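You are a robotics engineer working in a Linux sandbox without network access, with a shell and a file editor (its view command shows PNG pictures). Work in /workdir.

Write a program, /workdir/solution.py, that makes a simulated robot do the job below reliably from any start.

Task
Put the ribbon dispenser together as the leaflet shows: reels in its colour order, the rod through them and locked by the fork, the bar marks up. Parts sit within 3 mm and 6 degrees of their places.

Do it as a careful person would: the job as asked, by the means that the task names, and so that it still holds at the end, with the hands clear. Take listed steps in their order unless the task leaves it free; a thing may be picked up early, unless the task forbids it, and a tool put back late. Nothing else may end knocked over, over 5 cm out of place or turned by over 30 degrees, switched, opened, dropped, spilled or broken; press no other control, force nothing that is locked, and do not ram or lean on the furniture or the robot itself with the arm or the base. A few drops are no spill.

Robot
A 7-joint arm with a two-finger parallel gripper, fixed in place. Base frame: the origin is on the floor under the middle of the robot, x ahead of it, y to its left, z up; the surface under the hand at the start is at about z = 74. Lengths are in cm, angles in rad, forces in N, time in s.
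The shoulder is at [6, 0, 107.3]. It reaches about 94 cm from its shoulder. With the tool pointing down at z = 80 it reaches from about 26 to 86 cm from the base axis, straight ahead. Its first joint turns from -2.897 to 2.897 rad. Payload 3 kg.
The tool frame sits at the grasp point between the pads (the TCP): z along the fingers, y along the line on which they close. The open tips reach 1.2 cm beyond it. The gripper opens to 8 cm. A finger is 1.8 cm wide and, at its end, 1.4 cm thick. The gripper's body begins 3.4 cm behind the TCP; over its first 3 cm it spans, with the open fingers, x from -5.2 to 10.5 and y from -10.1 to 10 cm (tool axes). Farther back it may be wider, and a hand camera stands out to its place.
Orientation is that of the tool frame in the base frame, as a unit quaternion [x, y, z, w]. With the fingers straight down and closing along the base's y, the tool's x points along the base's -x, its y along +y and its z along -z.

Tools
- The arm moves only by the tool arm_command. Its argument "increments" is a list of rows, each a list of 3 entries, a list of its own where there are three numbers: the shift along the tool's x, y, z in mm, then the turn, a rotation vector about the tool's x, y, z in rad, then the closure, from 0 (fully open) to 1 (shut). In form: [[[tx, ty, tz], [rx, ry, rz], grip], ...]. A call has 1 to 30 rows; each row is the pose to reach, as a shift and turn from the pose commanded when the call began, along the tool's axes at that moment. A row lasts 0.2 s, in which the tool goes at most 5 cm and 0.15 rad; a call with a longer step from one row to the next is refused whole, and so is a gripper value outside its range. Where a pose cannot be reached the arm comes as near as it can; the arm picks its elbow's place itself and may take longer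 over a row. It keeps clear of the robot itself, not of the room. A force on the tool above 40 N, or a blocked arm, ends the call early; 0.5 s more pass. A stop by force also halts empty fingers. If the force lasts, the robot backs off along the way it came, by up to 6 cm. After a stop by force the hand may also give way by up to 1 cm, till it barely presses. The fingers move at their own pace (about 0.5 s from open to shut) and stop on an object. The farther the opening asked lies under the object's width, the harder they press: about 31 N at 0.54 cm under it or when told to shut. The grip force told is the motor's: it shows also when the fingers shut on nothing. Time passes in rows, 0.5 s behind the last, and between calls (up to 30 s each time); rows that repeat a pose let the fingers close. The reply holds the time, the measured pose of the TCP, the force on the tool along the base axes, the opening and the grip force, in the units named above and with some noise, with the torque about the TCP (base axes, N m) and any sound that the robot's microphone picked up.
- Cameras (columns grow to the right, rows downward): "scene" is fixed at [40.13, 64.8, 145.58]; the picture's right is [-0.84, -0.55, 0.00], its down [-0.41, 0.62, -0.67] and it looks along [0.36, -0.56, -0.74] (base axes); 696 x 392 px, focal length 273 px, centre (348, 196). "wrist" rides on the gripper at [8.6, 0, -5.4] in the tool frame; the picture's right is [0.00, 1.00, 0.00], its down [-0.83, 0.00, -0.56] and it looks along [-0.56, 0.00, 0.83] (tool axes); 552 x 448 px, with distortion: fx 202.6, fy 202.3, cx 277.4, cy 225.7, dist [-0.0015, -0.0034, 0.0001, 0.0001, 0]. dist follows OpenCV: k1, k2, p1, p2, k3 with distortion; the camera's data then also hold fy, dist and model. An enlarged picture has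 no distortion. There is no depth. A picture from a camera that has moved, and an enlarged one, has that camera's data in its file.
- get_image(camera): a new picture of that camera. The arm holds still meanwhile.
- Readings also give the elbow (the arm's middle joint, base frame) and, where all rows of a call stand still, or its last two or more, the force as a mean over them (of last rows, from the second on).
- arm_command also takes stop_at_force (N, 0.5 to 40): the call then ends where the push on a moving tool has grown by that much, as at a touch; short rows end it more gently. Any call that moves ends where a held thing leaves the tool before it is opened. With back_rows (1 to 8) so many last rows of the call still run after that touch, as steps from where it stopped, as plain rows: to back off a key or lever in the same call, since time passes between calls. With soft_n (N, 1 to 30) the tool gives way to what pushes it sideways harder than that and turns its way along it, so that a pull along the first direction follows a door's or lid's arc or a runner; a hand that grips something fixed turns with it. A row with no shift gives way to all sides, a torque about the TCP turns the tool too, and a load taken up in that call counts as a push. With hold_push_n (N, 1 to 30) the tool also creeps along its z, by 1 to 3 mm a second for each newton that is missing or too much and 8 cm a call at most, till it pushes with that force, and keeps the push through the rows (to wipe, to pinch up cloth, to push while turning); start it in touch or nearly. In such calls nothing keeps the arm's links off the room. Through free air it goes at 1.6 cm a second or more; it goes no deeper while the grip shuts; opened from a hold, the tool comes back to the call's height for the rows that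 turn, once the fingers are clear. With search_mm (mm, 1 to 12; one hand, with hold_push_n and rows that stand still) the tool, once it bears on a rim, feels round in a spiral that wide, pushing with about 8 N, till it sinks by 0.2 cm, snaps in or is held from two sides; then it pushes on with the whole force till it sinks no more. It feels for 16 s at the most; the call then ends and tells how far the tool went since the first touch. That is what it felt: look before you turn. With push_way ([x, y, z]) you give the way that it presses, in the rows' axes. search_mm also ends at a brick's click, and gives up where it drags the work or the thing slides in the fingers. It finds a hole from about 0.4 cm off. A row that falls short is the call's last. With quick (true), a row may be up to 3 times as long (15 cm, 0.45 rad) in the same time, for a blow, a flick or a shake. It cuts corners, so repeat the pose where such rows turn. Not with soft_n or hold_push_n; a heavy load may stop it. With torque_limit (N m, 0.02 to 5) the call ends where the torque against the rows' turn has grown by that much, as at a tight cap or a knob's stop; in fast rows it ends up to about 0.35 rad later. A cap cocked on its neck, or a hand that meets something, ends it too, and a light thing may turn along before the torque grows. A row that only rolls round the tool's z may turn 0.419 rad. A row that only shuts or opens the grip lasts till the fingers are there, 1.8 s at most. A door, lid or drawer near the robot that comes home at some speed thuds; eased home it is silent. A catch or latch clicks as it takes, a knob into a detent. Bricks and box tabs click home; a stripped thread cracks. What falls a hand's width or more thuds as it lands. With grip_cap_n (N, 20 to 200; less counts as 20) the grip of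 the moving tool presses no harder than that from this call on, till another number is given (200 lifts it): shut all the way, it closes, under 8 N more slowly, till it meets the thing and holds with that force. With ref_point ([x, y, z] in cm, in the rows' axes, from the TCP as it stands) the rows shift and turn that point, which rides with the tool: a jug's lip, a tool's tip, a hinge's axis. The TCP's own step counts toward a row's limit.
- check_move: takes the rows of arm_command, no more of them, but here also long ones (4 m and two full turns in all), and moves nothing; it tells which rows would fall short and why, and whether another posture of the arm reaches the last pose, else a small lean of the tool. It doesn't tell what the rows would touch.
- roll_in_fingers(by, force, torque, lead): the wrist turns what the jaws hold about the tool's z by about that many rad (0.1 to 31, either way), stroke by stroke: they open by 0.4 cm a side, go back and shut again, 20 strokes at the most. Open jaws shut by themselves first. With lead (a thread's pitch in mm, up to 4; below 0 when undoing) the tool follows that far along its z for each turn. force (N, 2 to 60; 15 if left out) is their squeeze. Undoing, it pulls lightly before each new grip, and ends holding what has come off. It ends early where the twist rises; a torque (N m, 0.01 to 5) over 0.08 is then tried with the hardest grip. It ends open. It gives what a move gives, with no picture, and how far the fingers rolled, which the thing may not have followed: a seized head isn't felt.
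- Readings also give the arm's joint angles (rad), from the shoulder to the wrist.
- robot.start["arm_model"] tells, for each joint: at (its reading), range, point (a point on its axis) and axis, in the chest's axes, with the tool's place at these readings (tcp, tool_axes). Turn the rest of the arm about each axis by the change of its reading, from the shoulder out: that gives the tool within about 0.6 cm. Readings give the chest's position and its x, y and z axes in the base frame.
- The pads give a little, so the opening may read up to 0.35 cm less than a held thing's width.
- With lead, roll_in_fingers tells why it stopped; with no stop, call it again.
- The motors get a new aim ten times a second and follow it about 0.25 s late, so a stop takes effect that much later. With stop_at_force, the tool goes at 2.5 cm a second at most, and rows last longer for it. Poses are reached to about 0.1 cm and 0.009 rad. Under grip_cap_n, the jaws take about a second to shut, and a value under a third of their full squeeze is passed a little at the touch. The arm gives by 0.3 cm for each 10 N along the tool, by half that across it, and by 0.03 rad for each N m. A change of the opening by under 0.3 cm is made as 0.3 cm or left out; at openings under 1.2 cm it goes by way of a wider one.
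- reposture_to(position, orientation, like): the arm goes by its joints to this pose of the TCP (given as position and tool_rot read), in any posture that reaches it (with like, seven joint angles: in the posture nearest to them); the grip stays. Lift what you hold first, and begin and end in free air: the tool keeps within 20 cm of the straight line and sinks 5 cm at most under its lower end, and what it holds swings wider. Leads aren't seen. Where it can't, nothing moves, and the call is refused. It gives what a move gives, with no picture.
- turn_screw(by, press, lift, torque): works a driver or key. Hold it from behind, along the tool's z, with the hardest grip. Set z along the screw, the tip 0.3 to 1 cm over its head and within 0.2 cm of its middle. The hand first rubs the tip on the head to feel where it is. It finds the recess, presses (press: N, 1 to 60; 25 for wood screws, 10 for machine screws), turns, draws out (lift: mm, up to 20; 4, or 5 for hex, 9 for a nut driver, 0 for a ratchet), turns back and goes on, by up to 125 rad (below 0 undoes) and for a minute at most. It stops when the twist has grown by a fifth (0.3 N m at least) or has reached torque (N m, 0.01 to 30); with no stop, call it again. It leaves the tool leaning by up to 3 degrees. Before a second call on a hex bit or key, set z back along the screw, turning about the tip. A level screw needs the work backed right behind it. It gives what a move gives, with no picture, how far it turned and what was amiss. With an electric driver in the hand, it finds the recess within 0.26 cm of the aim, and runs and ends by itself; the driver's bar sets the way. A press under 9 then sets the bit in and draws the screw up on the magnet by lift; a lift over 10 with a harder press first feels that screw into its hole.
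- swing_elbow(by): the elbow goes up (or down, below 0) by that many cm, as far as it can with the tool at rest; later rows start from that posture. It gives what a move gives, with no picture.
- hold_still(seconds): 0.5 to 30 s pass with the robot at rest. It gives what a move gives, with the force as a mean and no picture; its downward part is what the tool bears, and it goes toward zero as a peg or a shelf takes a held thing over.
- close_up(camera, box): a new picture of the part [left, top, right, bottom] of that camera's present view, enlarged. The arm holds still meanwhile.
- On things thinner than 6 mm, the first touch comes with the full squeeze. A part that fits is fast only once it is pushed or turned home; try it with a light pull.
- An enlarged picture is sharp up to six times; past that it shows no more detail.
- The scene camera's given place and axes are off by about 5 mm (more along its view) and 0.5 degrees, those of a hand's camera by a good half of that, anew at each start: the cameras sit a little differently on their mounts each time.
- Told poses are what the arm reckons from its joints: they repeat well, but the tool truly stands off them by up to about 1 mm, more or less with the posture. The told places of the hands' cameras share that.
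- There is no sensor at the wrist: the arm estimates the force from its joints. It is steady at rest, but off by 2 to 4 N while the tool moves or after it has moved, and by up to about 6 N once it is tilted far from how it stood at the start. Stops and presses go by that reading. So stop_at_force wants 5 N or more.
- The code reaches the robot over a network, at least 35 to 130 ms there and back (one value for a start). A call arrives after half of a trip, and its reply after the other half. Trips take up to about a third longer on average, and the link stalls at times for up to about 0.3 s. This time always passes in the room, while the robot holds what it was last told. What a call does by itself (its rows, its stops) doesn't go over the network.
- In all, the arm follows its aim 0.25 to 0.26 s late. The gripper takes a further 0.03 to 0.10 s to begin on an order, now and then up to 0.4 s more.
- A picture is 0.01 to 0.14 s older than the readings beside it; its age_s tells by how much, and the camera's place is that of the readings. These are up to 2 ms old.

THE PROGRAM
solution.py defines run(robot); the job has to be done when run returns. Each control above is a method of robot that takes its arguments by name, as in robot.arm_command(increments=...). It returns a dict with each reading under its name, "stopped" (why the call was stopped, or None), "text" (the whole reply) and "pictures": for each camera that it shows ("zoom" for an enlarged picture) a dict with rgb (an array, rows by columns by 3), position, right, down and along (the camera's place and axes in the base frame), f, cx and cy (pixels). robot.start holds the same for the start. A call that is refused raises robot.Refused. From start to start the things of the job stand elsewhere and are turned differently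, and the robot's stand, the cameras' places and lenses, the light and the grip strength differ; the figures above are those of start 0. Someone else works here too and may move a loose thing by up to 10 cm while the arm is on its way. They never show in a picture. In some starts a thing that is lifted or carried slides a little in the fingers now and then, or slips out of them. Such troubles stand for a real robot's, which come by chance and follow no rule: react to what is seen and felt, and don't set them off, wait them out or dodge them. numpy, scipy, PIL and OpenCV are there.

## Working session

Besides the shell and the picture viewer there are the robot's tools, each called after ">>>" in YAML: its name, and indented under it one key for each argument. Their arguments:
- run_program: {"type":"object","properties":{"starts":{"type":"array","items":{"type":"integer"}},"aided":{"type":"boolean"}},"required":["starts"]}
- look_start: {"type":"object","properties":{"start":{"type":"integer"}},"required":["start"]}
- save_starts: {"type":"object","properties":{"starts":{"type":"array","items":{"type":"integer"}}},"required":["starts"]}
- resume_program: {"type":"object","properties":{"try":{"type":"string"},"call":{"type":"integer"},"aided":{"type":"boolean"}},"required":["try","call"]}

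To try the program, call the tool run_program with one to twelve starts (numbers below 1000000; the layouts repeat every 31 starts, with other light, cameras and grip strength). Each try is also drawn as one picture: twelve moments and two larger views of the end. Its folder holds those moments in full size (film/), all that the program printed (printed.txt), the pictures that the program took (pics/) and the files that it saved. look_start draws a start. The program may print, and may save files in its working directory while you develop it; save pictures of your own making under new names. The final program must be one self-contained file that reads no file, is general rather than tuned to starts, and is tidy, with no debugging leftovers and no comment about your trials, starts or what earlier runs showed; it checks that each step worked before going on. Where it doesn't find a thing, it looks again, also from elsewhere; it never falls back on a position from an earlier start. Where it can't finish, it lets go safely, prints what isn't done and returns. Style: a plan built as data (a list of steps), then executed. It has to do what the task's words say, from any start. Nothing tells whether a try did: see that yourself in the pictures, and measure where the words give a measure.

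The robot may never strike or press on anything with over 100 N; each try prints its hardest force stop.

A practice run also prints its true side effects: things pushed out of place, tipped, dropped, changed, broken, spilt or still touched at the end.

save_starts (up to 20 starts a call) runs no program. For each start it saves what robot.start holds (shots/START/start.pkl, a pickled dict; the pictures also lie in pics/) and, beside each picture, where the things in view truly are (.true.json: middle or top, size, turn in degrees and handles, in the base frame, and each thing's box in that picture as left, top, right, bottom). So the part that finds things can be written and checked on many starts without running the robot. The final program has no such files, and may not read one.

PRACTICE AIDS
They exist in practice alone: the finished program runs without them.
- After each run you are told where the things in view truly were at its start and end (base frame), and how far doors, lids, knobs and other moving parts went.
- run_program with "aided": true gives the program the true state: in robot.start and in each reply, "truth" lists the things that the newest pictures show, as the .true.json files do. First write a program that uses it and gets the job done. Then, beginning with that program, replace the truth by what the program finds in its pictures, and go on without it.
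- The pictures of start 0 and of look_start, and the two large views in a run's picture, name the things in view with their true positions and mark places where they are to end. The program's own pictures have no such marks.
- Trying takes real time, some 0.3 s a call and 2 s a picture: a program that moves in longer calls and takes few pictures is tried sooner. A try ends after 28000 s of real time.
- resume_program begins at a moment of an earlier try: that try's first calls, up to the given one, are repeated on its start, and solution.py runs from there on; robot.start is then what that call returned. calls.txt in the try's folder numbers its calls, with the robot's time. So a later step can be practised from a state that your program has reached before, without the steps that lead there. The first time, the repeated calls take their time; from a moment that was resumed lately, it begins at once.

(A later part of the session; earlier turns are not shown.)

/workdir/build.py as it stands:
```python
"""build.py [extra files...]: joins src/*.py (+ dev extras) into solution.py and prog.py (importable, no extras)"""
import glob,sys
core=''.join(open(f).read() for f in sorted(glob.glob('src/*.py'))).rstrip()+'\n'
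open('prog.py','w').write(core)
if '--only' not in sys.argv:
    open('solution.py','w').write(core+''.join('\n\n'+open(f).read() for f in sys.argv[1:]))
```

```bash
cd /workdir; cat src/80_plan.py | sed -n 1,140p; grep -n "ON_ROD" src/*.py; grep -n "def rod_shape" -A14 src/20_shapes.py; grep -n "def fork_shape" -A14 src/20_shapes.py;  grep -n "def dispenser_shape" -A36 src/20_shapes.py
```

```text
# --------------------------------------------------------------------------------- planning

HOVER = 4.5   # how far over a thing the hand stops to look


@dataclass
class Seat:
    """Where a part belongs in the dispenser's frame, and how it gets there."""
    pose: np.ndarray           # never turned
    way: np.ndarray            # the direction from which it comes
    entry: float               # so far out it first meets its guides
    play: float                # how far they let it stray
    wiggle: np.ndarray         # the tool's shift and turn from one try at going in to the next
    releases: tuple = (0.0,)   # so far out it may be let go, to be pressed home afterwards

    def drawn_out(self, distance):
        return shift(*(distance * self.way)) @ self.pose

    @property
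    def spread(self):
        return np.r_[np.maximum(self.way, self.play), np.full(3, self.play / 10)]


@dataclass
class Stance:
    """How the hand stands at a thing, to take it or to let it go."""
    path: list               # the tool's poses on its way there
    opening: float
    out: np.ndarray          # the direction in which the open hand comes and goes
    room: float
    joints: np.ndarray = None   # a posture for the first pose

    @property
    def tool(self):
        return self.path[-1]


class Site:
    """A place where a thing lies or is to lie, and the ways in which the hand can be there.

    Each option is a path of the thing's poses. They are checked only as far as needed."""

    def __init__(self, arm, thing, options, grips, margins, costs=0.0):
        self.arm, self.thing, self.options, self.grips = arm, thing, options, grips
        self.margins, self.stances = margins, {}
        ends = np.array([option[-1] for option in options])
        self.tools = ends[:, None] @ np.array([grip.tool for grip in grips])
        heights = self.tools[:, :, 2]
        lowest = (heights[..., :3] @ hand_shape(0.5).corners.T).min(2) + heights[..., 3]
        leans = np.degrees(np.arccos(np.clip(-heights[..., 2], -1, 1)))
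        self.costs = (leans / 60) ** 2 + np.abs(heights[..., 1]) + np.reshape(costs, (-1, 1))
        self.costs[(leans > 92) | (lowest < arm.world.table_top + 0.1)] = np.inf
        for tool in thing.not_by:
            self.costs[self._near(tool, 1, 15)] += 0.6
        self.least = self.costs.min(0)

    def best(self, index):
        return self.stances.get((self.costs[:, index].argmin(), index))

    def has_room(self, index):
        """Whether the best option for a grip is known to have room; if not, that is looked into."""
        if self.best(index):
            return True
        option = self.costs[:, index].argmin()
        stance = self.stances[option, index] = self._stance(self.options[option], self.grips[index])
        self.costs[option, index] += 0.25 - min(stance.room, 0.5) if stance else np.inf
        self.least[index] = self.costs[:, index].min()
        return False

    def is_reached(self, index):
        stance = self.best(index)
        if stance.joints is None:
            stance.joints = self.arm.posture(*stance.path, skip=(self.thing,))
        if stance.joints is None:
            self.costs[self._near(stance.tool, 1, 2)] = np.inf
            self.least = self.costs.min(0)
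        return stance.joints is not None

    def _near(self, tool, distance, angle):
        limits = np.r_[np.full(3, np.radians(angle)), distance]
        return np.all(np.abs(self.tools - tool) < limits, axis=(2, 3))

    def _stance(self, option, grip):
        world, thing = self.arm.world, self.thing
        path = [pose @ grip.tool for pose in option]
        tool, closed = path[-1], hand_shape(round(grip.width + 0.3, 1))
        out = unit(Z - tool[2, 1] * tool[:3, 1])
        if not world.held and closed.gap(moved(inverse(grip.tool), thing.shape.probes)).min() < 0:
            return None
        lying = Thing(thing.name, thing.shape, option[-1])
        stances = []
        for margin in self.margins:
            opening, room = min(grip.width + margin, 8), 3.0
            for height in (0, 1, 2.2, HOVER):
                if room > 0.08:
                    pose = shift(*(height * out)) @ tool
                    room = min(room, world.fine_gap(pose, opening, thing, lying))
            stances.append(Stance(path, opening, out, room))
            if room > 0.3 or world.hand_gap(tool, grip.width, (thing,)) < 0:
                break
        stance = max(stances, key=lambda each: each.room)
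        if len(path) == 1:
            stance.path = [shift(*(HOVER * out)) @ tool, tool]
        if stance.room > 0.08 and all(world.hand_gap(pose, grip.width, (thing,)) > 0.08
                                      for pose in along_path(path)):
            return stance
        return None


class Planner:
    """Chooses how to grip a thing, and where to set it down if it has to be gripped anew."""
    TAKING, LEAVING = (1.8, 1.0, 0.6), (0.9, 0.5)   # how much wider than a thing the hand opens

    def __init__(self, world, arm):
        self.world, self.arm, self.random = world, arm, np.random.default_rng(0)

    def to_seat(self, thing):
        """A grip with the stances for taking a thing and for seating it, or None."""
        grips = [grip for grip in thing.kind.grips if grip.seats]
        return self._choose(grips, self._source(thing, grips), self._seat_site(thing, grips))

    def can_seat(self, thing):
        grips = [grip for grip in thing.kind.grips if grip.seats]
        move = self._choose(grips, self._seat_site(thing, grips))
        return move is not None and move[1].tool[2, 2] < -0.99

    def to_table(self, thing):
        """A grip with the stances for taking a thing and for setting it down more handily."""
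        grips = thing.kind.grips
        source = self._source(thing, grips)
        for rest in thing.kind.rests:
            move = self._choose(grips, source, self._rest_site(thing, rest, grips))
            if move:
                return move
        return None

    def on_to_seat(self, thing, grip):
        """The stance for seating a thing that is held already, or None."""
        move = self._choose([grip], self._seat_site(thing, [grip]))
        return move and move[1]
src/60_fit.py:24:ON_ROD = np.array([0.4, 0.05, 0.03, 0.001, 0.02, 0.02])   # along the dispenser's axes
src/70_look.py:297:            edges = align(reel, views, world.known(reel), ON_ROD, reach, dispenser.pose[:3, :3])
201:def rod_shape():
202-    profiles = [[(-11.65, 0.1), (-10.7, 0.43), (-10.4, 0.43), (-10.2, 0.22)],
203-                [(-10.2, 0.22), (-9.4, 0.22)], [(-9.4, 0.43), (8.87, 0.43)]]
204-    shaft = [lathe(0, profile, "pale", sides=16, crisp=False) for profile in profiles]
205-    return Shape(shaft + [lathe(0, [(8.87, 1.19), (11.68, 1.19)], "black")], grain=0.25)
206-
207-
208-def fork_shape():
209-    prong = np.array([(1.2, -1.04), (1.2, -2.3), (1.0, -2.6), (0.55, -2.6), (0.3, -2.2),
210-                      (0.3, -1.04)])
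211-    colour = "glossy red"
212-    solids = [box(0.63, 1.18, (0.8, 2.6), colour), box(0.2, 1.2, (-1.04, 0.8), colour)]
213-    return Shape(solids + [prism(0, 0.2, prong * (side, 1), colour) for side in (-1, 1)], grain=0.1)
214-
215-
208:def fork_shape():
209-    prong = np.array([(1.2, -1.04), (1.2, -2.3), (1.0, -2.6), (0.55, -2.6), (0.3, -2.2),
210-                      (0.3, -1.04)])
211-    colour = "glossy red"
212-    solids = [box(0.63, 1.18, (0.8, 2.6), colour), box(0.2, 1.2, (-1.04, 0.8), colour)]
213-    return Shape(solids + [prism(0, 0.2, prong * (side, 1), colour) for side in (-1, 1)], grain=0.1)
214-
215-
216-def bar_shape():
217-    marks = [(ring(2, (x, 0, 0.7 * side), 0.35, 12), side * Z)
218-             for x in (-PEG_X, PEG_X) for side in (-1, 1)]
219-    return Shape([box(8.5, 0.9, 0.7, "yellow")], marks, 0.25)
220-
221-
222-def board_shape():
159:def dispenser_shape():
160-    solids = [box((-10.75, 9.5), (-6.73, 4.6), (0, PLATE_TOP), "walnut", crisp=False)]
161-    solids += [box(wall, 4, (PLATE_TOP, WALL_TOP), "walnut") for wall in (THIN_WALL, THICK_WALL)]
162-    cradle = np.array([(0.8, PLATE_TOP), (2.35, 2.48), (2.9, 2.48), (2.9, PLATE_TOP)])
163-    for side in (-1, 1):
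164-        solids.append(box(8.3, (3.43 * side, 4 * side), (PLATE_TOP, 3.15), "walnut"))
165-        solids.append(lathe(2, [(PLATE_TOP, 0.27), (2.25, 0.27), (2.4, 0.16)], "walnut",
166-                            (PEG_X * side, PEG_Y, 0), 12))
167-        for x in REEL_PLACES:
168-            left, right = (np.sign(end) * 8.3 if abs(end) > 8 else end
169-                           for end in (x - 1.45, x + 1.45))
170-            rib = [(left, PLATE_TOP), (left, 2.85), (left + 0.2, 3.1), (right - 0.2, 3.1),
171-                   (right, 2.85), (right, PLATE_TOP)]
172-            solids.append(prism(0, (left, right), cradle * (side, 1), "walnut"))
173-            solids.append(prism(1, (2.9 * side, 3.43 * side), rib, "walnut"))
174-    holes = [(THIN_WALL[1], 0.75, X), (THIN_WALL[0], 0.51, -X),
175-             (THICK_WALL[1], 0.85, X), (THICK_WALL[0], 0.53, -X)]
176-    marks = [(ring(0, (x, 0, AXIS_HEIGHT), radius, 16), way) for x, radius, way in holes]
177-    return Shape(solids, marks + [(rectangle(FORK_SLOT, 1.25, WALL_TOP), Z)], 0.4)
178-
179-
180-def reel_shape(colour):
181-    bore, hub, label = 0.78, 1.3, 2.2
182-
183-    def paint(points, colours):
184-        radius = np.hypot(points[:, 1], points[:, 2])
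185-        face = np.abs(points[:, 0]) > 1.09
186-        colours = np.where(face & (radius > hub) & (radius < label), COLOURS.index(colour), colours)
187-        return np.where(face & (radius < bore), -1, colours)
188-
189-    solids = [lathe(0, [(-0.93, 2.45), (0.93, 2.45)], colour)]
190-    solids += [lathe(0, [(0.93 * side, 2.6), (1.1 * side, 2.6)], "pale") for side in (-1, 1)]
191-    marks = [(ring(0, 1.1 * side * X, radius), side * X)
192-             for side in (-1, 1) for radius in (bore, hub, label)]
193-    return Shape(solids, marks, 0.35, paint)
194-
195-
```

```bash
cd /workdir; grep -n "def to_press" -A34 src/80_plan.py; grep -n "INSTALL rod" runs/039_start166/log.txt; sed -n '/INSTALL rod/,/CENTRE/p' runs/039_start166/log.txt | cut -c1-170 | head -70
```

```text
197:    def to_press(self, thing):
198-        """The shut hand's path for pressing a part home, and a posture for it."""
199-        frame, seat, paths = self.world["dispenser"].pose, thing.seat, []
200-        out = self.world.misses(thing)[0] + 0.6
201-        end = moved(seat.pose, (thing.shape.corners @ seat.way).max() * seat.way)
202-        for yaw in (0, 180, 90, 270):
203-            fingertip = moved(tool_down((0, 0, 0), yaw), rectangle(0.9, 1.6, 1.2))
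204-            home = frame @ tool_down(end - (fingertip @ seat.way).min() * seat.way, yaw)
205-            start = shift(*(out * frame[:3, :3] @ seat.way)) @ home
206-            paths.append([raised(start, HOVER), start, home])
207-        move = self._first_clear(paths, thing)
208-        if move is None:
209-            raise Trouble(f"there is no way to press the {thing.name} home")
210-        return move
211-
212-    def _is_clear(self, path, thing, opening=0):
213-        return all(self.world.hand_gap(pose, opening, (thing,)) > 0.15 for pose in along_path(path))
214-
215-    def _first_clear(self, paths, thing, opening=0):
216-        for path in paths:
217-            joints = self.arm.posture(*path) if self._is_clear(path, thing, opening) else None
218-            if joints is not None:
219-                return path, joints
220-        return None
221-
222-    def has_room(self, parts):
223-        """Whether every part can be brought to its seat where the dispenser stands."""
224-        dispenser = self.world["dispenser"]
225-        with self.world.supposing():
226-            for part in parts:
227-                part.pose = dispenser.pose @ part.seat.pose
228-                part.ride_on(dispenser)
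229-            for part in reversed(parts):
230-                if not self.can_seat(part):
231-                    return False
121: 279   524 INSTALL rod
128: 297   567 INSTALL rod
137: 319   610 INSTALL rod
143: 330   632 INSTALL rod
 279   524 INSTALL rod
 283   532   find rod [79.12 25.73 74.8 ] err[ 0.02 -0.07 -0.1 ] q0.75(e0.67)/4 [281, 283]
 283   532   take w2.80 c1.0 30/-2 r0.17
 286   542   confirm [79.06 25.8  74.8 ] err[-0.04 -0.   -0.1 ] q0.35(e0.68)
 291   551   took 2.89
 291   551   set down -0/-2 r0.17 [27.81 53.4  76.99]
 295   564      stopped: stopped in row 14: the force on the tool changed by as much as was asked; the commanded po [27.78, 53.37, 76.99] [0.1, 1.3, 0.4]
 297   567 INSTALL rod
 302   573   find rod [22.44 44.55 74.8 ] err[-0.06 -0.25 -0.1 ] q0.69(e0.83)/6 [300, 302]
 302   573   take w0.86 c0.0 2/0 r0.20
 305   579   confirm [22.42 44.57 74.8 ] err[-0.08 -0.23 -0.1 ] q0.32(e0.69)
 309   587   took 0.74
 309   587   insert -0/-15 r0.31
 312   591   grip [-0.08 -0.04 -0.02] [-0.   0.3 -0. ] q0.32(e0.69) [ 0.   -0.19  0.06]
 312   591   disp [41.17 45.46 73.95] yaw 92.76 q0.41(e0.65)
 314   596   grip [-0.12 -0.04 -0.02] [-0.   0.3  0. ] q0.41(e0.65) [ 0.04 -0.12  0.07]
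 319   610 INSTALL rod
 324   616   find rod [40.97 48.85 77.97] err[-0.13 -0.25 -0.03] q0.47(e0.74)/3 [322, 324]
 324   616   misses [2.9  0.01 0.05] [ 2.9  -0.01 -0.01]
 324   616   _press
 327   622   disp [41.21 45.49 73.95] yaw 92.96 q0.36(e0.61)
 329   629      stopped: stopped in row 14: the force on the tool changed by as much as was asked; the commanded po [40.37, 58.53, 78.09] [0.4, 0.1, 0.0]
 330   632 INSTALL rod
 335   639   find rod [41.07 45.73 77.97] err[-0.03 -0.27 -0.03] q0.65(e0.70)/2 [333, 335]
 335   639   misses [-0.09  0.    0.02] [-0.09 -0.   -0.  ]
 335   639 INSTALL fork
 339   645   find fork [71.7  33.96 75.18] err[-0.1  -0.04 -0.02] q0.70(e0.72)/3 [337, 339]
 339   645   take w5.20 c1.0 3/-1 r0.17
 342   652   confirm [71.75 33.94 75.11] err[-0.05 -0.06 -0.09] q0.46(e0.68)
 347   662   took 5.11
 347   662   set down 0/0 r0.28 [42.77 21.79 75.43]
 350   670      stopped: stopped in row 13: the force on the tool changed by as much as was asked; the commanded po [42.8, 21.81, 75.36] [0.9, 0.6, 2.0]
 352   673 INSTALL fork
 357   679   find fork [42.72 21.75 74.58] err[-0.08 -0.05 -0.02] q0.64(e0.80)/4 [355, 357]
 357   679   take w2.40 c0.8 30/0 r0.10
 362   690   confirm [42.75 21.8  74.58] err[-0.05 -0.   -0.02] q0.40(e0.64)
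 367   700   took 2.33
 367   700   insert -60/0 r0.45
 373   709   grip [ 0.02  0.   -0.09] [ 0.1  1.9 -0.1] q0.40(e0.64) [-0.06 -0.04 -0.05]
 373   709   disp [41.07 45.37 73.95] yaw 93.09 q0.24(e0.50)
 375   711   grip [ 0.07  0.   -0.11] [ 0.   2.1 -0. ] q0.24(e0.50) [-0.04 -0.01  0.01]
 379   719 INSTALL fork
 385   727   find fork [41.55 36.41 79.35] err[-0.05  0.31 -0.25] q0.40(e0.64)/4 [383, 385]
 385   727   misses [-0.2   0.44  5.94] [ 0.44  0.03 -0.2 ]
 385   727   take w1.30 c0.3 0/-6 r0.23
 388   734   confirm [41.53 36.46 79.4 ] err[-0.07  0.36 -0.2 ] q0.35(e0.66)
 392   742   took 1.26
 392   742   insert 0/0 r0.28
 395   748   grip [-0.12  0.02  0.05] [-1.   3.8  0.2] q0.35(e0.66) [ 0.16 -0.11 -0.31]
 395   748   disp [41.04 45.78 73.95] yaw 93.26 q0.36(e0.62)
 397   750   grip [-0.01  0.02 -0.02] [-1.2  3.4  0.2] q0.36(e0.62) [ 0.02 -0.12 -0.24]
 401   759 INSTALL fork
 406   765   find fork [41.57 36.41 79.58] err[-0.03 -0.09 -0.02] q0.65(e0.61)/3 [404, 406]
 406   765   misses [0.03 0.02 0.02] [0.02 0.01 0.03]
 406   765 INSTALL bar
 410   771   find bar [59.96 19.45 74.65] err[-0.04 -0.05 -0.05] q0.78(e0.66)/3 [408, 410]
 410   771   take w1.80 c0.0 0/0 r0.90
 414   783   confirm [59.96 19.5  74.65] err[-0.04  0.   -0.05] q0.52(e0.72)
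 418   792   took 1.66
 418   792   insert 0/-0 r0.20
 423   799   grip [-0.02 -0.03 -0.01] [-0.1  0.1  0.1] q0.52(e0.72) [-0.03 -0.1  -0.05]
 423   799   disp [41.06 45.75 73.95] yaw 93.26 q0.35(e0.63)
 425   801   grip [-0.02 -0.03 -0.01] [-0.1  0.2 -0. ] q0.35(e0.63) [-0.02 -0.09 -0.02]
 429   807 INSTALL bar
 434   812   find bar [46.65 46.08 76.05] err[-0.05 -0.12 -0.05] q0.71(e0.84)/2 [432, 434]
 434   812   misses [0.   0.02 0.18] [0.01 0.01 0.  ]
 434   812 CENTRE red reel
```

```bash
cd /workdir; grep -n "def build_seats" -A30 src/80_plan.py; grep -n "THIN_WALL\b.*=\|THICK_WALL.*=\|FORK_SLOT.*=" src/20_shapes.py; grep -n "def enlarge" -A28 src/50_view.py; cat ed.py; cat resume_hook.py all_in.py; cat mkstate.py
```

```text
332:def build_seats(order):
333-    """Each part's seat, in the leaflet's order of steps."""
334-    lengthwise, crosswise, pitch = np.eye(6)[[0, 1, 4]]
335-    seats = {name: Seat(shift(x, 0, PLATE_TOP + 2), Z, 1.8, 0.05, 0.1 * (lengthwise + crosswise))
336-             for name, x in zip(DIVIDERS, DIVIDER_PLACES)}
337-    seats |= {f"{colour} reel": Seat(shift(x, 0, AXIS_HEIGHT), Z, 4.4, 0.3, 0.15 * lengthwise)
338-              for colour, x in zip(order, REEL_PLACES)}
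339-    seats["rod"] = Seat(shift(0.45, 0, AXIS_HEIGHT), X, 20.5, 0.015, 0.03 * pitch, (3, 5.4, 7.8))
340-    seats["fork"] = Seat(shift(np.mean(FORK_SLOT), 0, WALL_TOP - 0.8), Z, 3.4, 0.02,
341-                         0.15 * lengthwise, (0, 0.9, 1.8))
342-    seats["bar"] = Seat(shift(0, PEG_Y, PLATE_TOP + 0.7), Z, 1.05, 0.03, 0.15 * lengthwise, (0.95,))
343-    return seats
344-
345-
153:THIN_WALL, THICK_WALL, FORK_SLOT = (8.3, 9.3), (-10.38, -8.3), (-9.65, -9.15)
177:    def enlarge(self, points):
178-        """An enlarged picture of the part of the view that holds these points."""
179-        lens, eye = self.first, self.arm.pose @ MOUNT @ self.error
180-        local = moved(inverse(eye), points)
181-        pixels = lens.middle + lens.f * local[:, :2] / np.maximum(local[:, 2:], 0.5)
182-        low, high = (corner.clip(0, lens.size) for corner in (pixels.min(0), pixels.max(0)))
183-        size = lens.size * np.clip(np.max((high - low + 14) / lens.size), 1 / 6, 0.9)
184-        corner = ((low + high - size) / 2).clip(0, lens.size - size)
185-        frame = [int(value) for value in (*corner, *(corner + size))]
186-        return self._view(self.robot.close_up(camera="wrist", box=frame)["pictures"]["zoom"])
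187-
188-
189-class TableMap:
190-    """The table's plane seen from above: where wood shows in some picture, and where not."""
191-    CELL = 0.5
192-
193-    def __init__(self, views, height):
194-        axis = np.arange(-110, 130, self.CELL)
195-        self.points = np.dstack([*np.meshgrid(axis, axis), np.full((len(axis),) * 2, height)])
196-        self.colours = np.array([view.colours_at(self.points) for view in views])
197-        self.seen = (self.colours != UNSEEN).any(0)
198-        wood = ndimage.binary_opening(self.shows("wood"), iterations=2)
199-        patches, count = ndimage.label(wood)
200-        if count == 0:
201-            raise Trouble("the table is not to be seen")
202-        self.wood = patches == 1 + np.argmax(np.bincount(patches.ravel())[1:])
203-        self.top = fill_hull(np.zeros(wood.shape, np.uint8), np.argwhere(self.wood)[:, ::-1], 1) > 0
204-
205-    def shows(self, colour):
"""ed(path)(old,new) edits in place"""
import glob
def ed(prefix):
    p=glob.glob(f'/workdir/src/{prefix}*')[0]
    def rep(a,b):
        s=open(p).read(); assert s.count(a)==1,(p,s.count(a),a); open(p,'w').write(s.replace(a,b))
    def block(first,upto,b):
        s=open(p).read(); assert s.count(first)==1,(p,s.count(first),first); i=s.index(first); j=s.index(upto,i+1) if upto else len(s); open(p,'w').write(s[:i]+b+s[j:])
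    rep.block=block
    return rep
_run2=run
def run(robot):
    class P:
        Refused=robot.Refused
        def __getattr__(s,n): return getattr(robot,n)
    p=P(); s=dict(robot.start)
    s.update({k:v for k,v in robot.hold_still(seconds=0.5).items() if k!='pictures'}); s['pictures']=robot.get_image(camera='wrist')['pictures']
    p.start=s; _run2(p)
_r0=Fitter.survey
def _r1(s):
    _r0(s)
    for t in s.world.things.values():
        if t.kind and not t.kind.level and t.name!='purple reel': t.ride_on(s.world['dispenser'])
    return True
Fitter.survey=_r1
Fitter.install=lambda s,p:True
"""mkstate.py run call: writes state_hook.py, which restores the world as that run had it at a picture"""
import pickle,sys
d=pickle.load(open(f'runs/{sys.argv[1]}/snaps.pkl','rb')); x=[s for s in d['snaps'] if s['n']<=int(sys.argv[2])][-1]
def L(a): return None if a is None else a.tolist()
st=dict(world={k:(L(p),s and [c.tolist() for c in s]) for k,(p,s) in d['world'].items() if s},poses={k:L(p) for k,p in x['poses'].items()},hosts=x['hosts'],error=L(x['error']),offset=L(x['offset']),wood=L(x['wood']))
s=open('state_hook.py').read(); open('state_hook.py','w').write('STATE=%r\n'%st+s[s.index('\n'):].lstrip('\n').join(['\n','']))
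```

```bash
cd /workdir; python3 build.py; cmp solution.py prog.py && echo same; wc solution.py; awk 'length>100' solution.py | wc -l; grep -n "truth\|pickle\|open(" solution.py | grep -v "arm.open\|def open\|self.open" | head; python3 -m pyflakes solution.py 2>&1 | head; sed -n 1,30p solution.py; cp solution.py /workdir/final_candidate_040.py
```

```text
same
  2517  14290 124174 solution.py
0
python3.13: No module named pyflakes
"""Puts the ribbon dispenser together as its leaflet shows.

Lengths are in cm and angles in degrees (joint angles in rad). A pose is a 4 x 4 matrix in the
base frame. Every thing has a model of convex solids, which serves both to find it in the
pictures and to keep the hand clear of it.
"""
import itertools
from contextlib import contextmanager, suppress
from dataclasses import dataclass
from functools import cache, cached_property

import cv2
import numpy as np
from scipy import ndimage
from scipy.linalg import block_diag
from scipy.spatial import ConvexHull
from scipy.spatial.transform import Rotation


class Trouble(Exception):
    """Something went otherwise than planned; the step may be tried again."""


# ------------------------------------------------------------------------------------ poses

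def shift(x=0.0, y=0.0, z=0.0):
    pose = np.eye(4)
    pose[:3, 3] = x, y, z
    return pose
```

>>> run_program:
  starts: [20,21,22,23,24,25,26,27,28,29,30]
  aided: false

```text
start 20: the program ran to its end; ended at 941 s after 479 calls; force stops 0; side effects: none; picture: runs/040_start20/film.png
truly, at the start (base frame, cm): ribbon dispenser middle [60.8, 4.7, 77.2], turned -112.0 degrees; ribbon reel middle [57.2, 29.5, 77.2], turned -90.0 degrees; ribbon reel middle [66.8, 23.7, 77.2], turned -90.0 degrees; ribbon reel middle [63.0, 44.4, 75.1], turned 178.0 degrees; ribbon reel middle [57.2, 35.3, 77.2], turned -90.0 degrees; ribbon reel middle [66.8, 29.5, 77.2], turned -90.0 degrees; reel divider middle [76.2, -13.3, 76.8], turned -91.0 degrees; reel divider middle [76.2, -16.8, 76.8], turned -91.0 degrees; reel divider middle [76.1, -20.3, 76.8], turned -91.0 degrees; reel divider middle [76.0, -23.8, 76.8], turned -91.0 degrees; reel rod middle [65.3, -24.4, 76.8], turned -91.0 degrees; locking fork middle [70.4, -29.7, 75.2], turned -90.0 degrees; measuring bar middle [51.1, -15.1, 74.7], turned -8.0 degrees; purple ribbon reel middle [57.2, 23.7, 77.2], turned -90.0 degrees; reel tray middle [62.0, 29.5, 74.8], turned -90.0 degrees
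truly, at the end (base frame, cm): ribbon dispenser middle [60.8, 4.7, 77.2], turned -112.0 degrees; ribbon reel middle [64.1, 10.1, 78.1], turned 69.0 degrees; ribbon reel middle [62.8, 6.9, 78.0], turned 68.0 degrees; ribbon reel middle [61.6, 3.7, 78.1], turned -112.0 degrees; ribbon reel middle [60.3, 0.6, 78.1], turned 68.0 degrees; ribbon reel middle [59.1, -2.6, 78.0], turned 68.0 degrees; reel divider middle [63.4, 8.5, 77.4], turned 68.0 degrees; reel divider middle [62.1, 5.3, 77.4], turned 68.0 degrees; reel divider middle [60.9, 2.2, 77.4], turned 68.0 degrees; reel divider middle [59.7, -1.0, 77.4], turned -112.0 degrees; reel rod middle [61.3, 3.2, 78.0], turned -112.0 degrees; locking fork middle [65.0, 12.5, 79.6], turned 68.0 degrees; measuring bar middle [56.4, 5.8, 76.1], turned 68.0 degrees; purple ribbon reel middle [57.2, 23.7, 77.2], turned -90.0 degrees
Done.

start 21: the program ran to its end; ended at 751 s after 402 calls; force stops 0; side effects: none; picture: runs/040_start21/film.png
truly, at the start (base frame, cm): ribbon dispenser middle [60.2, 11.0, 77.2], turned -11.0 degrees; ribbon reel middle [53.5, 34.9, 77.2], turned -103.0 degrees; ribbon reel middle [61.5, 27.0, 77.2], turned -103.0 degrees; ribbon reel middle [64.1, 38.3, 77.2], turned -103.0 degrees; ribbon reel middle [53.1, 48.6, 75.1], turned 47.0 degrees; ribbon reel middle [62.8, 32.7, 77.2], turned -103.0 degrees; reel divider middle [76.3, -10.2, 76.8], turned -101.0 degrees; reel divider middle [75.6, -13.6, 76.8], turned -101.0 degrees; reel divider middle [75.0, -17.1, 76.8], turned -101.0 degrees; reel divider middle [74.3, -20.5, 76.8], turned -101.0 degrees; reel rod middle [63.6, -19.2, 76.8], turned -101.0 degrees; locking fork middle [73.4, -24.9, 77.4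], turned -101.0 degrees; measuring bar middle [52.7, -13.9, 74.7], turned -118.0 degrees; purple ribbon reel middle [52.1, 29.2, 77.2], turned -103.0 degrees; reel tray middle [58.1, 33.8, 74.8], turned -103.0 degrees
truly, at the end (base frame, cm): ribbon dispenser middle [50.4, 13.1, 77.2], turned -11.0 degrees; ribbon reel middle [44.6, 15.4, 78.0], turned 169.0 degrees; ribbon reel middle [47.9, 14.7, 78.0], turned 169.0 degrees; ribbon reel middle [51.3, 14.0, 78.0], turned 169.0 degrees; ribbon reel middle [54.7, 13.4, 78.1], turned 169.0 degrees; ribbon reel middle [58.0, 12.7, 78.0], turned 169.0 degrees; reel divider middle [46.2, 15.0, 77.4], turned -11.0 degrees; reel divider middle [49.5, 14.4, 77.4], turned 169.0 degrees; reel divider middle [53.0, 13.7, 77.4], turned -11.0 degrees; reel divider middle [56.3, 13.0, 77.4], turned 169.0 degrees; reel rod middle [51.8, 13.9, 78.0], turned -11.0 degrees; locking fork middle [42.1, 15.9, 79.6], turned 169.0 degrees; measuring bar middle [50.2, 8.5, 76.1], turned 169.0 degrees; purple ribbon reel middle [52.2, 29.2, 77.2], turned -103.0 degrees; reel tray middle [58.2, 33.8, 74.8], turned -103.0 degrees
Done.

start 22: the program ran to its end; ended at 779 s after 433 calls; force stops 0; side effects: none; picture: runs/040_start22/film.png
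truly, at the start (base frame, cm): ribbon dispenser middle [62.6, 9.1, 77.2], turned 152.0 degrees; ribbon reel middle [57.2, 34.5, 77.2], turned -90.0 degrees; ribbon reel middle [66.8, 28.7, 77.2], turned -90.0 degrees; ribbon reel middle [67.5, 49.2, 75.1], turned 4.0 degrees; ribbon reel middle [57.2, 40.3, 77.2], turned -90.0 degrees; ribbon reel middle [66.8, 34.5, 77.2], turned -90.0 degrees; reel divider middle [71.8, -7.5, 76.8], turned -81.0 degrees; reel divider middle [72.3, -11.0, 76.8], turned -81.0 degrees; reel divider middle [72.8, -14.4, 76.8], turned -81.0 degrees; reel divider middle [73.4, -17.9, 76.8], turned -81.0 degrees; reel rod middle [62.9, -20.3, 76.8], turned -81.0 degrees; locking fork middle [67.7, -23.0, 75.2], turned -72.0 degrees; measuring bar middle [52.3, -24.4, 74.7], turned 119.0 degrees; purple ribbon reel middle [57.2, 28.7, 77.2], turned -90.0 degrees; reel tray middle [62.0, 34.5, 74.8], turned -90.0 degrees
truly, at the end (base frame, cm): ribbon dispenser middle [62.6, 9.1, 77.2], turned 152.0 degrees; ribbon reel middle [67.5, 5.3, 78.0], turned 152.0 degrees; ribbon reel middle [64.6, 6.8, 78.0], turned -28.0 degrees; ribbon reel middle [61.5, 8.4, 78.0], turned -28.0 degrees; ribbon reel middle [58.5, 10.0, 78.0], turned -28.0 degrees; ribbon reel middle [55.5, 11.6, 78.0], turned 152.0 degrees; reel divider middle [66.1, 6.0, 77.4], turned 153.0 degrees; reel divider middle [63.1, 7.6, 77.4], turned -28.0 degrees; reel divider middle [60.0, 9.2, 77.4], turned -28.0 degrees; reel divider middle [57.0, 10.8, 77.4], turned -28.0 degrees; reel rod middle [61.0, 8.7, 78.0], turned 152.0 degrees; locking fork middle [69.8, 4.1, 79.6], turned -27.0 degrees; measuring bar middle [64.1, 13.4, 76.1], turned 152.0 degrees; purple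 ribbon reel middle [57.2, 28.7, 77.2], turned -90.0 degrees
Done.

start 23: the program ran to its end; ended at 878 s after 477 calls; force stops 0; side effects: none; picture: runs/040_start23/film.png
truly, at the start (base frame, cm): ribbon dispenser middle [59.1, 7.3, 77.2], turned 43.0 degrees; ribbon reel middle [57.2, 29.5, 77.2], turned -90.0 degrees; ribbon reel middle [66.8, 23.7, 77.2], turned -90.0 degrees; ribbon reel middle [68.5, 42.9, 75.1], turned 74.0 degrees; ribbon reel middle [58.1, 43.4, 75.1], turned -56.0 degrees; ribbon reel middle [66.8, 29.5, 77.2], turned -90.0 degrees; reel divider middle [74.8, -14.2, 76.8], turned -90.0 degrees; reel divider middle [74.8, -17.7, 76.8], turned -90.0 degrees; reel divider middle [74.8, -21.2, 76.8], turned -90.0 degrees; reel divider middle [74.8, -24.7, 76.8], turned -90.0 degrees; reel rod middle [68.8, -38.8, 75.0], turned 167.0 degrees; locking fork middle [74.8, -29.2, 77.4], turned -90.0 degrees; measuring bar middle [50.8, -20.7, 74.7], turned -71.0 degrees; purple ribbon reel middle [57.2, 23.7, 77.2], turned -90.0 degrees
truly, at the end (base frame, cm): ribbon dispenser middle [55.3, 4.1, 77.2], turned 43.0 degrees; ribbon reel middle [50.1, 0.7, 78.0], turned 43.0 degrees; ribbon reel middle [52.5, 3.0, 78.0], turned -137.0 degrees; ribbon reel middle [55.0, 5.3, 78.0], turned -137.0 degrees; ribbon reel middle [57.5, 7.7, 78.0], turned 43.0 degrees; ribbon reel middle [60.0, 10.0, 78.0], turned 43.0 degrees; reel divider middle [51.3, 1.8, 77.4], turned 43.0 degrees; reel divider middle [53.8, 4.1, 77.4], turned -136.0 degrees; reel divider middle [56.3, 6.5, 77.4], turned 43.0 degrees; reel divider middle [58.8, 8.8, 77.4], turned 43.0 degrees; reel rod middle [55.5, 5.7, 78.0], turned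 43.0 degrees; locking fork middle [48.1, -1.2, 79.6], turned 43.0 degrees; measuring bar middle [58.9, 1.3, 76.1], turned 43.0 degrees; purple ribbon reel middle [57.2, 23.7, 77.2], turned -90.0 degrees
fit the divider 2: the divider 2 has slid in the fingers
Done.

start 24: the program ran to its end; ended at 865 s after 451 calls; force stops 0; side effects: none; picture: runs/040_start24/film.png
truly, at the start (base frame, cm): ribbon dispenser middle [48.4, 49.6, 77.2], turned 63.0 degrees; ribbon reel middle [23.1, 64.8, 77.2], turned -45.0 degrees; ribbon reel middle [34.0, 67.5, 77.2], turned -45.0 degrees; ribbon reel middle [20.4, 83.3, 75.1], turned 128.0 degrees; ribbon reel middle [19.0, 68.9, 77.2], turned -45.0 degrees; ribbon reel middle [29.9, 71.6, 77.2], turned -45.0 degrees; reel divider middle [66.3, 48.7, 76.8], turned -43.0 degrees; reel divider middle [68.8, 46.3, 76.8], turned -43.0 degrees; reel divider middle [71.4, 43.9, 76.8], turned -43.0 degrees; reel divider middle [73.9, 41.4, 76.8], turned -43.0 degrees; reel rod middle [67.1, 33.1, 76.8], turned -43.0 degrees; locking fork middle [83.2, 32.2, 77.2], turned -33.0 degrees; measuring bar middle [57.6, 23.3, 74.7], turned 9.0 degrees; purple ribbon reel middle [27.2, 60.7, 77.2], turned -45.0 degrees; reel tray middle [26.5, 68.2, 74.8], turned -45.0 degrees
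truly, at the end (base frame, cm): ribbon dispenser middle [41.3, 41.4, 77.2], turned 84.0 degrees; ribbon reel middle [39.5, 35.4, 78.0], turned 84.0 degrees; ribbon reel middle [39.9, 38.8, 78.0], turned 84.0 degrees; ribbon reel middle [40.3, 42.2, 78.1], turned -96.0 degrees; ribbon reel middle [40.6, 45.6, 78.0], turned -96.0 degrees; ribbon reel middle [41.0, 49.0, 78.0], turned 84.0 degrees; reel divider middle [39.7, 37.1, 77.4], turned 84.0 degrees; reel divider middle [40.1, 40.5, 77.4], turned -97.0 degrees; reel divider middle [40.4, 43.9, 77.4], turned -96.0 degrees; reel divider middle [40.9, 47.2, 77.4], turned 84.0 degrees; reel rod middle [40.4, 42.7, 78.0], turned 84.0 degrees; locking fork middle [39.2, 32.8, 79.6], turned 84.0 degrees; measuring bar middle [45.8, 41.5, 76.1], turned 83.0 degrees; purple ribbon reel middle [27.2, 60.8, 77.2], turned -45.0 degrees
fit the divider 3: the divider 3 has slipped out of the fingers
fit the bar: the bar has slipped out of the fingers
Done.

start 25: the program ran to its end; ended at 1040 s after 547 calls; force stops 0; side effects: none; picture: runs/040_start25/film.png
truly, at the start (base frame, cm): ribbon dispenser middle [56.7, 3.2, 77.2], turned -121.0 degrees; ribbon reel middle [57.2, 33.4, 77.2], turned -91.0 degrees; ribbon reel middle [66.8, 23.7, 77.2], turned -90.0 degrees; ribbon reel middle [67.8, 44.6, 75.1], turned -59.0 degrees; ribbon reel middle [54.3, 44.5, 75.1], turned -179.0 degrees; ribbon reel middle [66.8, 29.5, 77.2], turned -90.0 degrees; reel divider middle [74.5, -14.0, 76.8], turned -91.0 degrees; reel divider middle [74.4, -17.5, 76.8], turned -91.0 degrees; reel divider middle [74.4, -21.0, 76.8], turned -91.0 degrees; reel divider middle [74.3, -24.5, 76.8], turned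 -91.0 degrees; reel rod middle [63.6, -25.1, 76.8], turned -91.0 degrees; locking fork middle [68.7, -38.0, 74.8], turned 89.0 degrees; measuring bar middle [53.6, -28.0, 74.7], turned -82.0 degrees; purple ribbon reel middle [57.2, 23.7, 77.2], turned -90.0 degrees; reel tray middle [62.0, 29.5, 74.8], turned -90.0 degrees
truly, at the end (base frame, cm): ribbon dispenser middle [56.7, 3.2, 77.2], turned -121.0 degrees; ribbon reel middle [60.9, 8.1, 78.0], turned -121.0 degrees; ribbon reel middle [59.1, 5.1, 78.0], turned -121.0 degrees; ribbon reel middle [57.4, 2.1, 78.1], turned -121.0 degrees; ribbon reel middle [55.6, -0.8, 78.0], turned -121.0 degrees; ribbon reel middle [53.9, -3.7, 78.0], turned 59.0 degrees; reel divider middle [59.9, 6.5, 77.4], turned 59.0 degrees; reel divider middle [58.3, 3.6, 77.4], turned 59.0 degrees; reel divider middle [56.5, 0.7, 77.4], turned 59.0 degrees; reel divider middle [54.8, -2.2, 77.4], turned 59.0 degrees; reel rod middle [57.1, 1.6, 78.0], turned -121.0 degrees; locking fork middle [62.2, 10.2, 79.6], turned -121.0 degrees; measuring bar middle [52.6, 5.1, 76.1], turned -121.0 degrees; purple ribbon reel middle [57.3, 23.7, 77.2], turned -90.0 degrees
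Done.

start 26: the program ran to its end; ended at 835 s after 451 calls; force stops 0; side effects: none; picture: runs/040_start26/film.png
truly, at the start (base frame, cm): ribbon dispenser middle [55.1, 13.7, 77.2], turned 65.0 degrees; ribbon reel middle [57.3, 39.8, 77.2], turned -93.0 degrees; ribbon reel middle [71.2, 27.7, 75.5], turned -87.0 degrees; ribbon reel middle [68.3, 53.2, 75.1], turned -42.0 degrees; ribbon reel middle [58.0, 51.3, 75.4], turned 86.0 degrees; ribbon reel middle [66.9, 39.2, 77.2], turned -93.0 degrees; reel divider middle [72.7, -3.4, 76.8], turned -81.0 degrees; reel divider middle [73.2, -6.9, 76.8], turned -81.0 degrees; reel divider middle [73.8, -10.4, 76.8], turned -81.0 degrees; reel divider middle [74.3, -13.8, 76.8], turned -81.0 degrees; reel rod middle [66.5, -18.4, 75.5], turned -87.0 degrees; locking fork middle [75.0, -18.3, 77.4], turned -81.0 degrees; measuring bar middle [52.6, -14.9, 74.7], turned -100.0 degrees; parts board middle [70.2, -14.5, 75.6], turned -81.0 degrees
truly, at the end (base frame, cm): ribbon dispenser middle [55.1, 13.7, 77.2], turned 65.0 degrees; ribbon reel middle [51.5, 8.5, 78.0], turned -115.0 degrees; ribbon reel middle [52.9, 11.7, 78.1], turned 65.0 degrees; ribbon reel middle [54.4, 14.8, 78.1], turned -115.0 degrees; ribbon reel middle [55.8, 17.9, 78.1], turned 65.0 degrees; ribbon reel middle [57.2, 20.9, 78.0], turned 65.0 degrees; reel divider middle [52.2, 10.1, 77.4], turned 65.0 degrees; reel divider middle [53.7, 13.2, 77.4], turned -115.0 degrees; reel divider middle [55.1, 16.3, 77.4], turned 65.0 degrees; reel divider middle [56.5, 19.3, 77.4], turned 65.0 degrees; reel rod middle [54.6, 15.3, 78.0], turned 65.0 degrees; locking fork middle [50.4, 6.3, 79.6], turned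 65.0 degrees; measuring bar middle [59.4, 12.4, 76.1], turned 65.0 degrees; purple ribbon reel middle [57.1, 34.0, 77.2], turned -93.0 degrees
Done.

start 27: the program ran to its end; ended at 1140 s after 590 calls; force stops 0; side effects: none; picture: runs/040_start27/film.png
truly, at the start (base frame, cm): ribbon dispenser middle [45.7, 49.4, 77.2], turned -126.0 degrees; ribbon reel middle [23.1, 68.2, 77.2], turned -40.0 degrees; ribbon reel middle [40.3, 66.8, 75.1], turned -1.0 degrees; ribbon reel middle [24.8, 79.3, 77.2], turned -40.0 degrees; ribbon reel middle [18.7, 72.0, 77.2], turned -40.0 degrees; ribbon reel middle [29.3, 75.6, 77.2], turned -40.0 degrees; reel divider middle [65.5, 46.3, 76.8], turned -41.0 degrees; reel divider middle [68.1, 44.0, 76.8], turned -41.0 degrees; reel divider middle [70.8, 41.7, 76.8], turned -41.0 degrees; reel divider middle [73.4, 39.4, 76.8], turned -41.0 degrees; reel rod middle [66.9, 30.8, 76.8], turned -41.0 degrees; locking fork middle [82.2, 26.0, 74.7], turned 135.0 degrees; measuring bar middle [56.7, 25.5, 74.7], turned 170.0 degrees; purple ribbon reel middle [27.5, 64.5, 77.2], turned -40.0 degrees
truly, at the end (base frame, cm): ribbon dispenser middle [45.7, 49.4, 77.2], turned -126.0 degrees; ribbon reel middle [50.2, 53.8, 78.0], turned -126.0 degrees; ribbon reel middle [48.2, 51.0, 78.1], turned -126.0 degrees; ribbon reel middle [46.3, 48.3, 78.0], turned 54.0 degrees; ribbon reel middle [44.2, 45.5, 78.0], turned -126.0 degrees; ribbon reel middle [42.3, 42.8, 78.0], turned 54.0 degrees; reel divider middle [49.2, 52.4, 77.4], turned -126.0 degrees; reel divider middle [47.3, 49.6, 77.4], turned -126.0 degrees; reel divider middle [45.2, 46.9, 77.4], turned 54.0 degrees; reel divider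 middle [43.2, 44.1, 77.4], turned 54.0 degrees; reel rod middle [45.9, 47.8, 78.0], turned -126.0 degrees; locking fork middle [51.8, 55.8, 79.6], turned 53.0 degrees; measuring bar middle [41.7, 51.6, 76.1], turned 54.0 degrees; purple ribbon reel middle [27.5, 64.5, 77.2], turned -40.0 degrees
fit the yellow reel: the yellow reel has slid in the fingers
Done.

start 28: the program ran to its end; ended at 818 s after 424 calls; force stops 0; side effects: none; picture: runs/040_start28/film.png
truly, at the start (base frame, cm): ribbon dispenser middle [56.5, 4.1, 77.2], turned -13.0 degrees; ribbon reel middle [57.2, 24.5, 77.2], turned -90.0 degrees; ribbon reel middle [66.8, 18.7, 77.2], turned -90.0 degrees; ribbon reel middle [66.8, 30.3, 77.2], turned -90.0 degrees; ribbon reel middle [55.2, 37.9, 75.1], turned 44.0 degrees; ribbon reel middle [66.8, 24.5, 77.2], turned -90.0 degrees; reel divider middle [73.5, -17.3, 76.8], turned -84.0 degrees; reel divider middle [73.9, -20.8, 76.8], turned -84.0 degrees; reel divider middle [74.2, -24.3, 76.8], turned -84.0 degrees; reel divider middle [74.6, -27.7, 76.8], turned -84.0 degrees; reel rod middle [64.0, -29.6, 76.8], turned -84.0 degrees; locking fork middle [75.0, -32.2, 77.4], turned -84.0 degrees; measuring bar middle [51.7, -24.5, 74.7], turned 42.0 degrees
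truly, at the end (base frame, cm): ribbon dispenser middle [50.9, 3.8, 77.2], turned -23.0 degrees; ribbon reel middle [45.6, 7.3, 78.0], turned 157.0 degrees; ribbon reel middle [48.7, 5.9, 78.0], turned -23.0 degrees; ribbon reel middle [51.9, 4.5, 78.0], turned 157.0 degrees; ribbon reel middle [54.9, 3.3, 78.0], turned 157.0 degrees; ribbon reel middle [58.1, 1.9, 78.0], turned -23.0 degrees; reel divider middle [47.2, 6.6, 77.4], turned -24.0 degrees; reel divider middle [50.4, 5.3, 77.4], turned 157.0 degrees; reel divider middle [53.4, 4.0, 77.4], turned 156.0 degrees; reel divider middle [56.6, 2.5, 77.4], turned 156.0 degrees; reel rod middle [52.4, 4.3, 78.0], turned -23.0 degrees; locking fork middle [43.2, 8.2, 79.6], turned -23.0 degrees; measuring bar middle [49.6, -0.5, 76.1], turned -23.0 degrees; purple ribbon reel middle [57.0, 18.7, 77.2], turned -90.0 degrees
fit the bar: the bar is no longer where it was
Done.

start 29: the program ran to its end; ended at 775 s after 433 calls; force stops 1, the hardest at 40 N; side effects: none; picture: runs/040_start29/film.png
truly, at the start (base frame, cm): ribbon dispenser middle [54.6, 2.8, 77.2], turned -104.0 degrees; ribbon reel middle [57.2, 29.5, 77.2], turned -90.0 degrees; ribbon reel middle [66.8, 23.7, 77.2], turned -90.0 degrees; ribbon reel middle [65.3, 44.6, 75.1], turned 69.0 degrees; ribbon reel middle [57.2, 35.3, 77.2], turned -90.0 degrees; ribbon reel middle [66.8, 29.5, 77.2], turned -90.0 degrees; reel divider middle [76.1, -14.8, 76.8], turned -93.0 degrees; reel divider middle [75.9, -18.3, 76.8], turned -93.0 degrees; reel divider middle [75.7, -21.8, 76.8], turned -93.0 degrees; reel divider middle [75.5, -25.3, 76.8], turned -93.0 degrees; reel rod middle [57.8, -30.5, 75.2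], turned 10.0 degrees; locking fork middle [75.3, -29.8, 77.4], turned -93.0 degrees; measuring bar middle [53.6, -20.4, 74.7], turned -115.0 degrees; purple ribbon reel middle [57.2, 23.7, 77.2], turned -90.0 degrees; reel tray middle [62.0, 29.5, 74.8], turned -90.0 degrees
truly, at the end (base frame, cm): ribbon dispenser middle [54.6, 2.8, 77.2], turned -104.0 degrees; ribbon reel middle [57.2, 8.5, 78.0], turned -104.0 degrees; ribbon reel middle [56.3, 5.2, 78.0], turned -104.0 degrees; ribbon reel middle [55.5, 2.0, 78.0], turned 76.0 degrees; ribbon reel middle [54.7, -1.3, 78.0], turned 76.0 degrees; ribbon reel middle [53.8, -4.7, 78.0], turned 76.0 degrees; reel divider middle [56.8, 6.9, 77.4], turned -104.0 degrees; reel divider middle [55.9, 3.6, 77.4], turned 76.0 degrees; reel divider middle [55.1, 0.3, 77.4], turned -104.0 degrees; reel divider middle [54.3, -3.0, 77.4], turned 75.0 degrees; reel rod middle [55.4, 1.4, 78.0], turned -104.0 degrees; locking fork middle [57.9, 11.1, 79.6], turned -104.0 degrees; measuring bar middle [50.1, 3.4, 76.1], turned -104.0 degrees; purple ribbon reel middle [57.3, 23.7, 77.2], turned -90.0 degrees
Done.

start 30: the program ran to its end; ended at 878 s after 462 calls; force stops 0; side effects: none; picture: runs/040_start30/film.png
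truly, at the start (base frame, cm): ribbon dispenser middle [47.5, 52.6, 77.2], turned 80.0 degrees; ribbon reel middle [23.1, 64.8, 77.2], turned -45.0 degrees; ribbon reel middle [34.0, 67.5, 77.2], turned -45.0 degrees; ribbon reel middle [15.7, 77.7, 75.1], turned -172.0 degrees; ribbon reel middle [19.0, 68.9, 77.2], turned -45.0 degrees; ribbon reel middle [30.5, 71.0, 77.2], turned -43.0 degrees; reel divider middle [65.8, 46.4, 76.8], turned -43.0 degrees; reel divider middle [68.3, 44.0, 76.8], turned -43.0 degrees; reel divider middle [70.9, 41.6, 76.8], turned -43.0 degrees; reel divider middle [73.4, 39.2, 76.8], turned -43.0 degrees; reel rod middle [71.8, 18.7, 74.9], turned 22.0 degrees; locking fork middle [76.7, 36.1, 77.4], turned -43.0 degrees; measuring bar middle [54.6, 28.8, 74.7], turned -44.0 degrees
truly, at the end (base frame, cm): ribbon dispenser middle [38.4, 47.5, 77.2], turned 160.0 degrees; ribbon reel middle [43.9, 44.3, 78.0], turned -20.0 degrees; ribbon reel middle [40.6, 45.5, 78.0], turned -20.0 degrees; ribbon reel middle [37.5, 46.6, 78.1], turned -20.0 degrees; ribbon reel middle [34.2, 47.9, 78.0], turned -20.0 degrees; ribbon reel middle [31.1, 49.0, 78.0], turned -20.0 degrees; reel divider middle [42.2, 44.9, 77.4], turned 160.0 degrees; reel divider middle [39.0, 46.0, 77.4], turned -20.0 degrees; reel divider middle [35.9, 47.2, 77.4], turned 160.0 degrees; reel divider middle [32.7, 48.4, 77.4], turned 160.0 degrees; reel rod middle [36.9, 46.8, 78.0], turned 160.0 degrees; locking fork middle [46.3, 43.4, 79.6], turned 161.0 degrees; measuring bar middle [39.4, 51.9, 76.1], turned -20.0 degrees; purple ribbon reel middle [27.4, 60.9, 77.2], turned -45.0 degrees
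fit the fork: the fork has slipped out of the fingers
Done.
```

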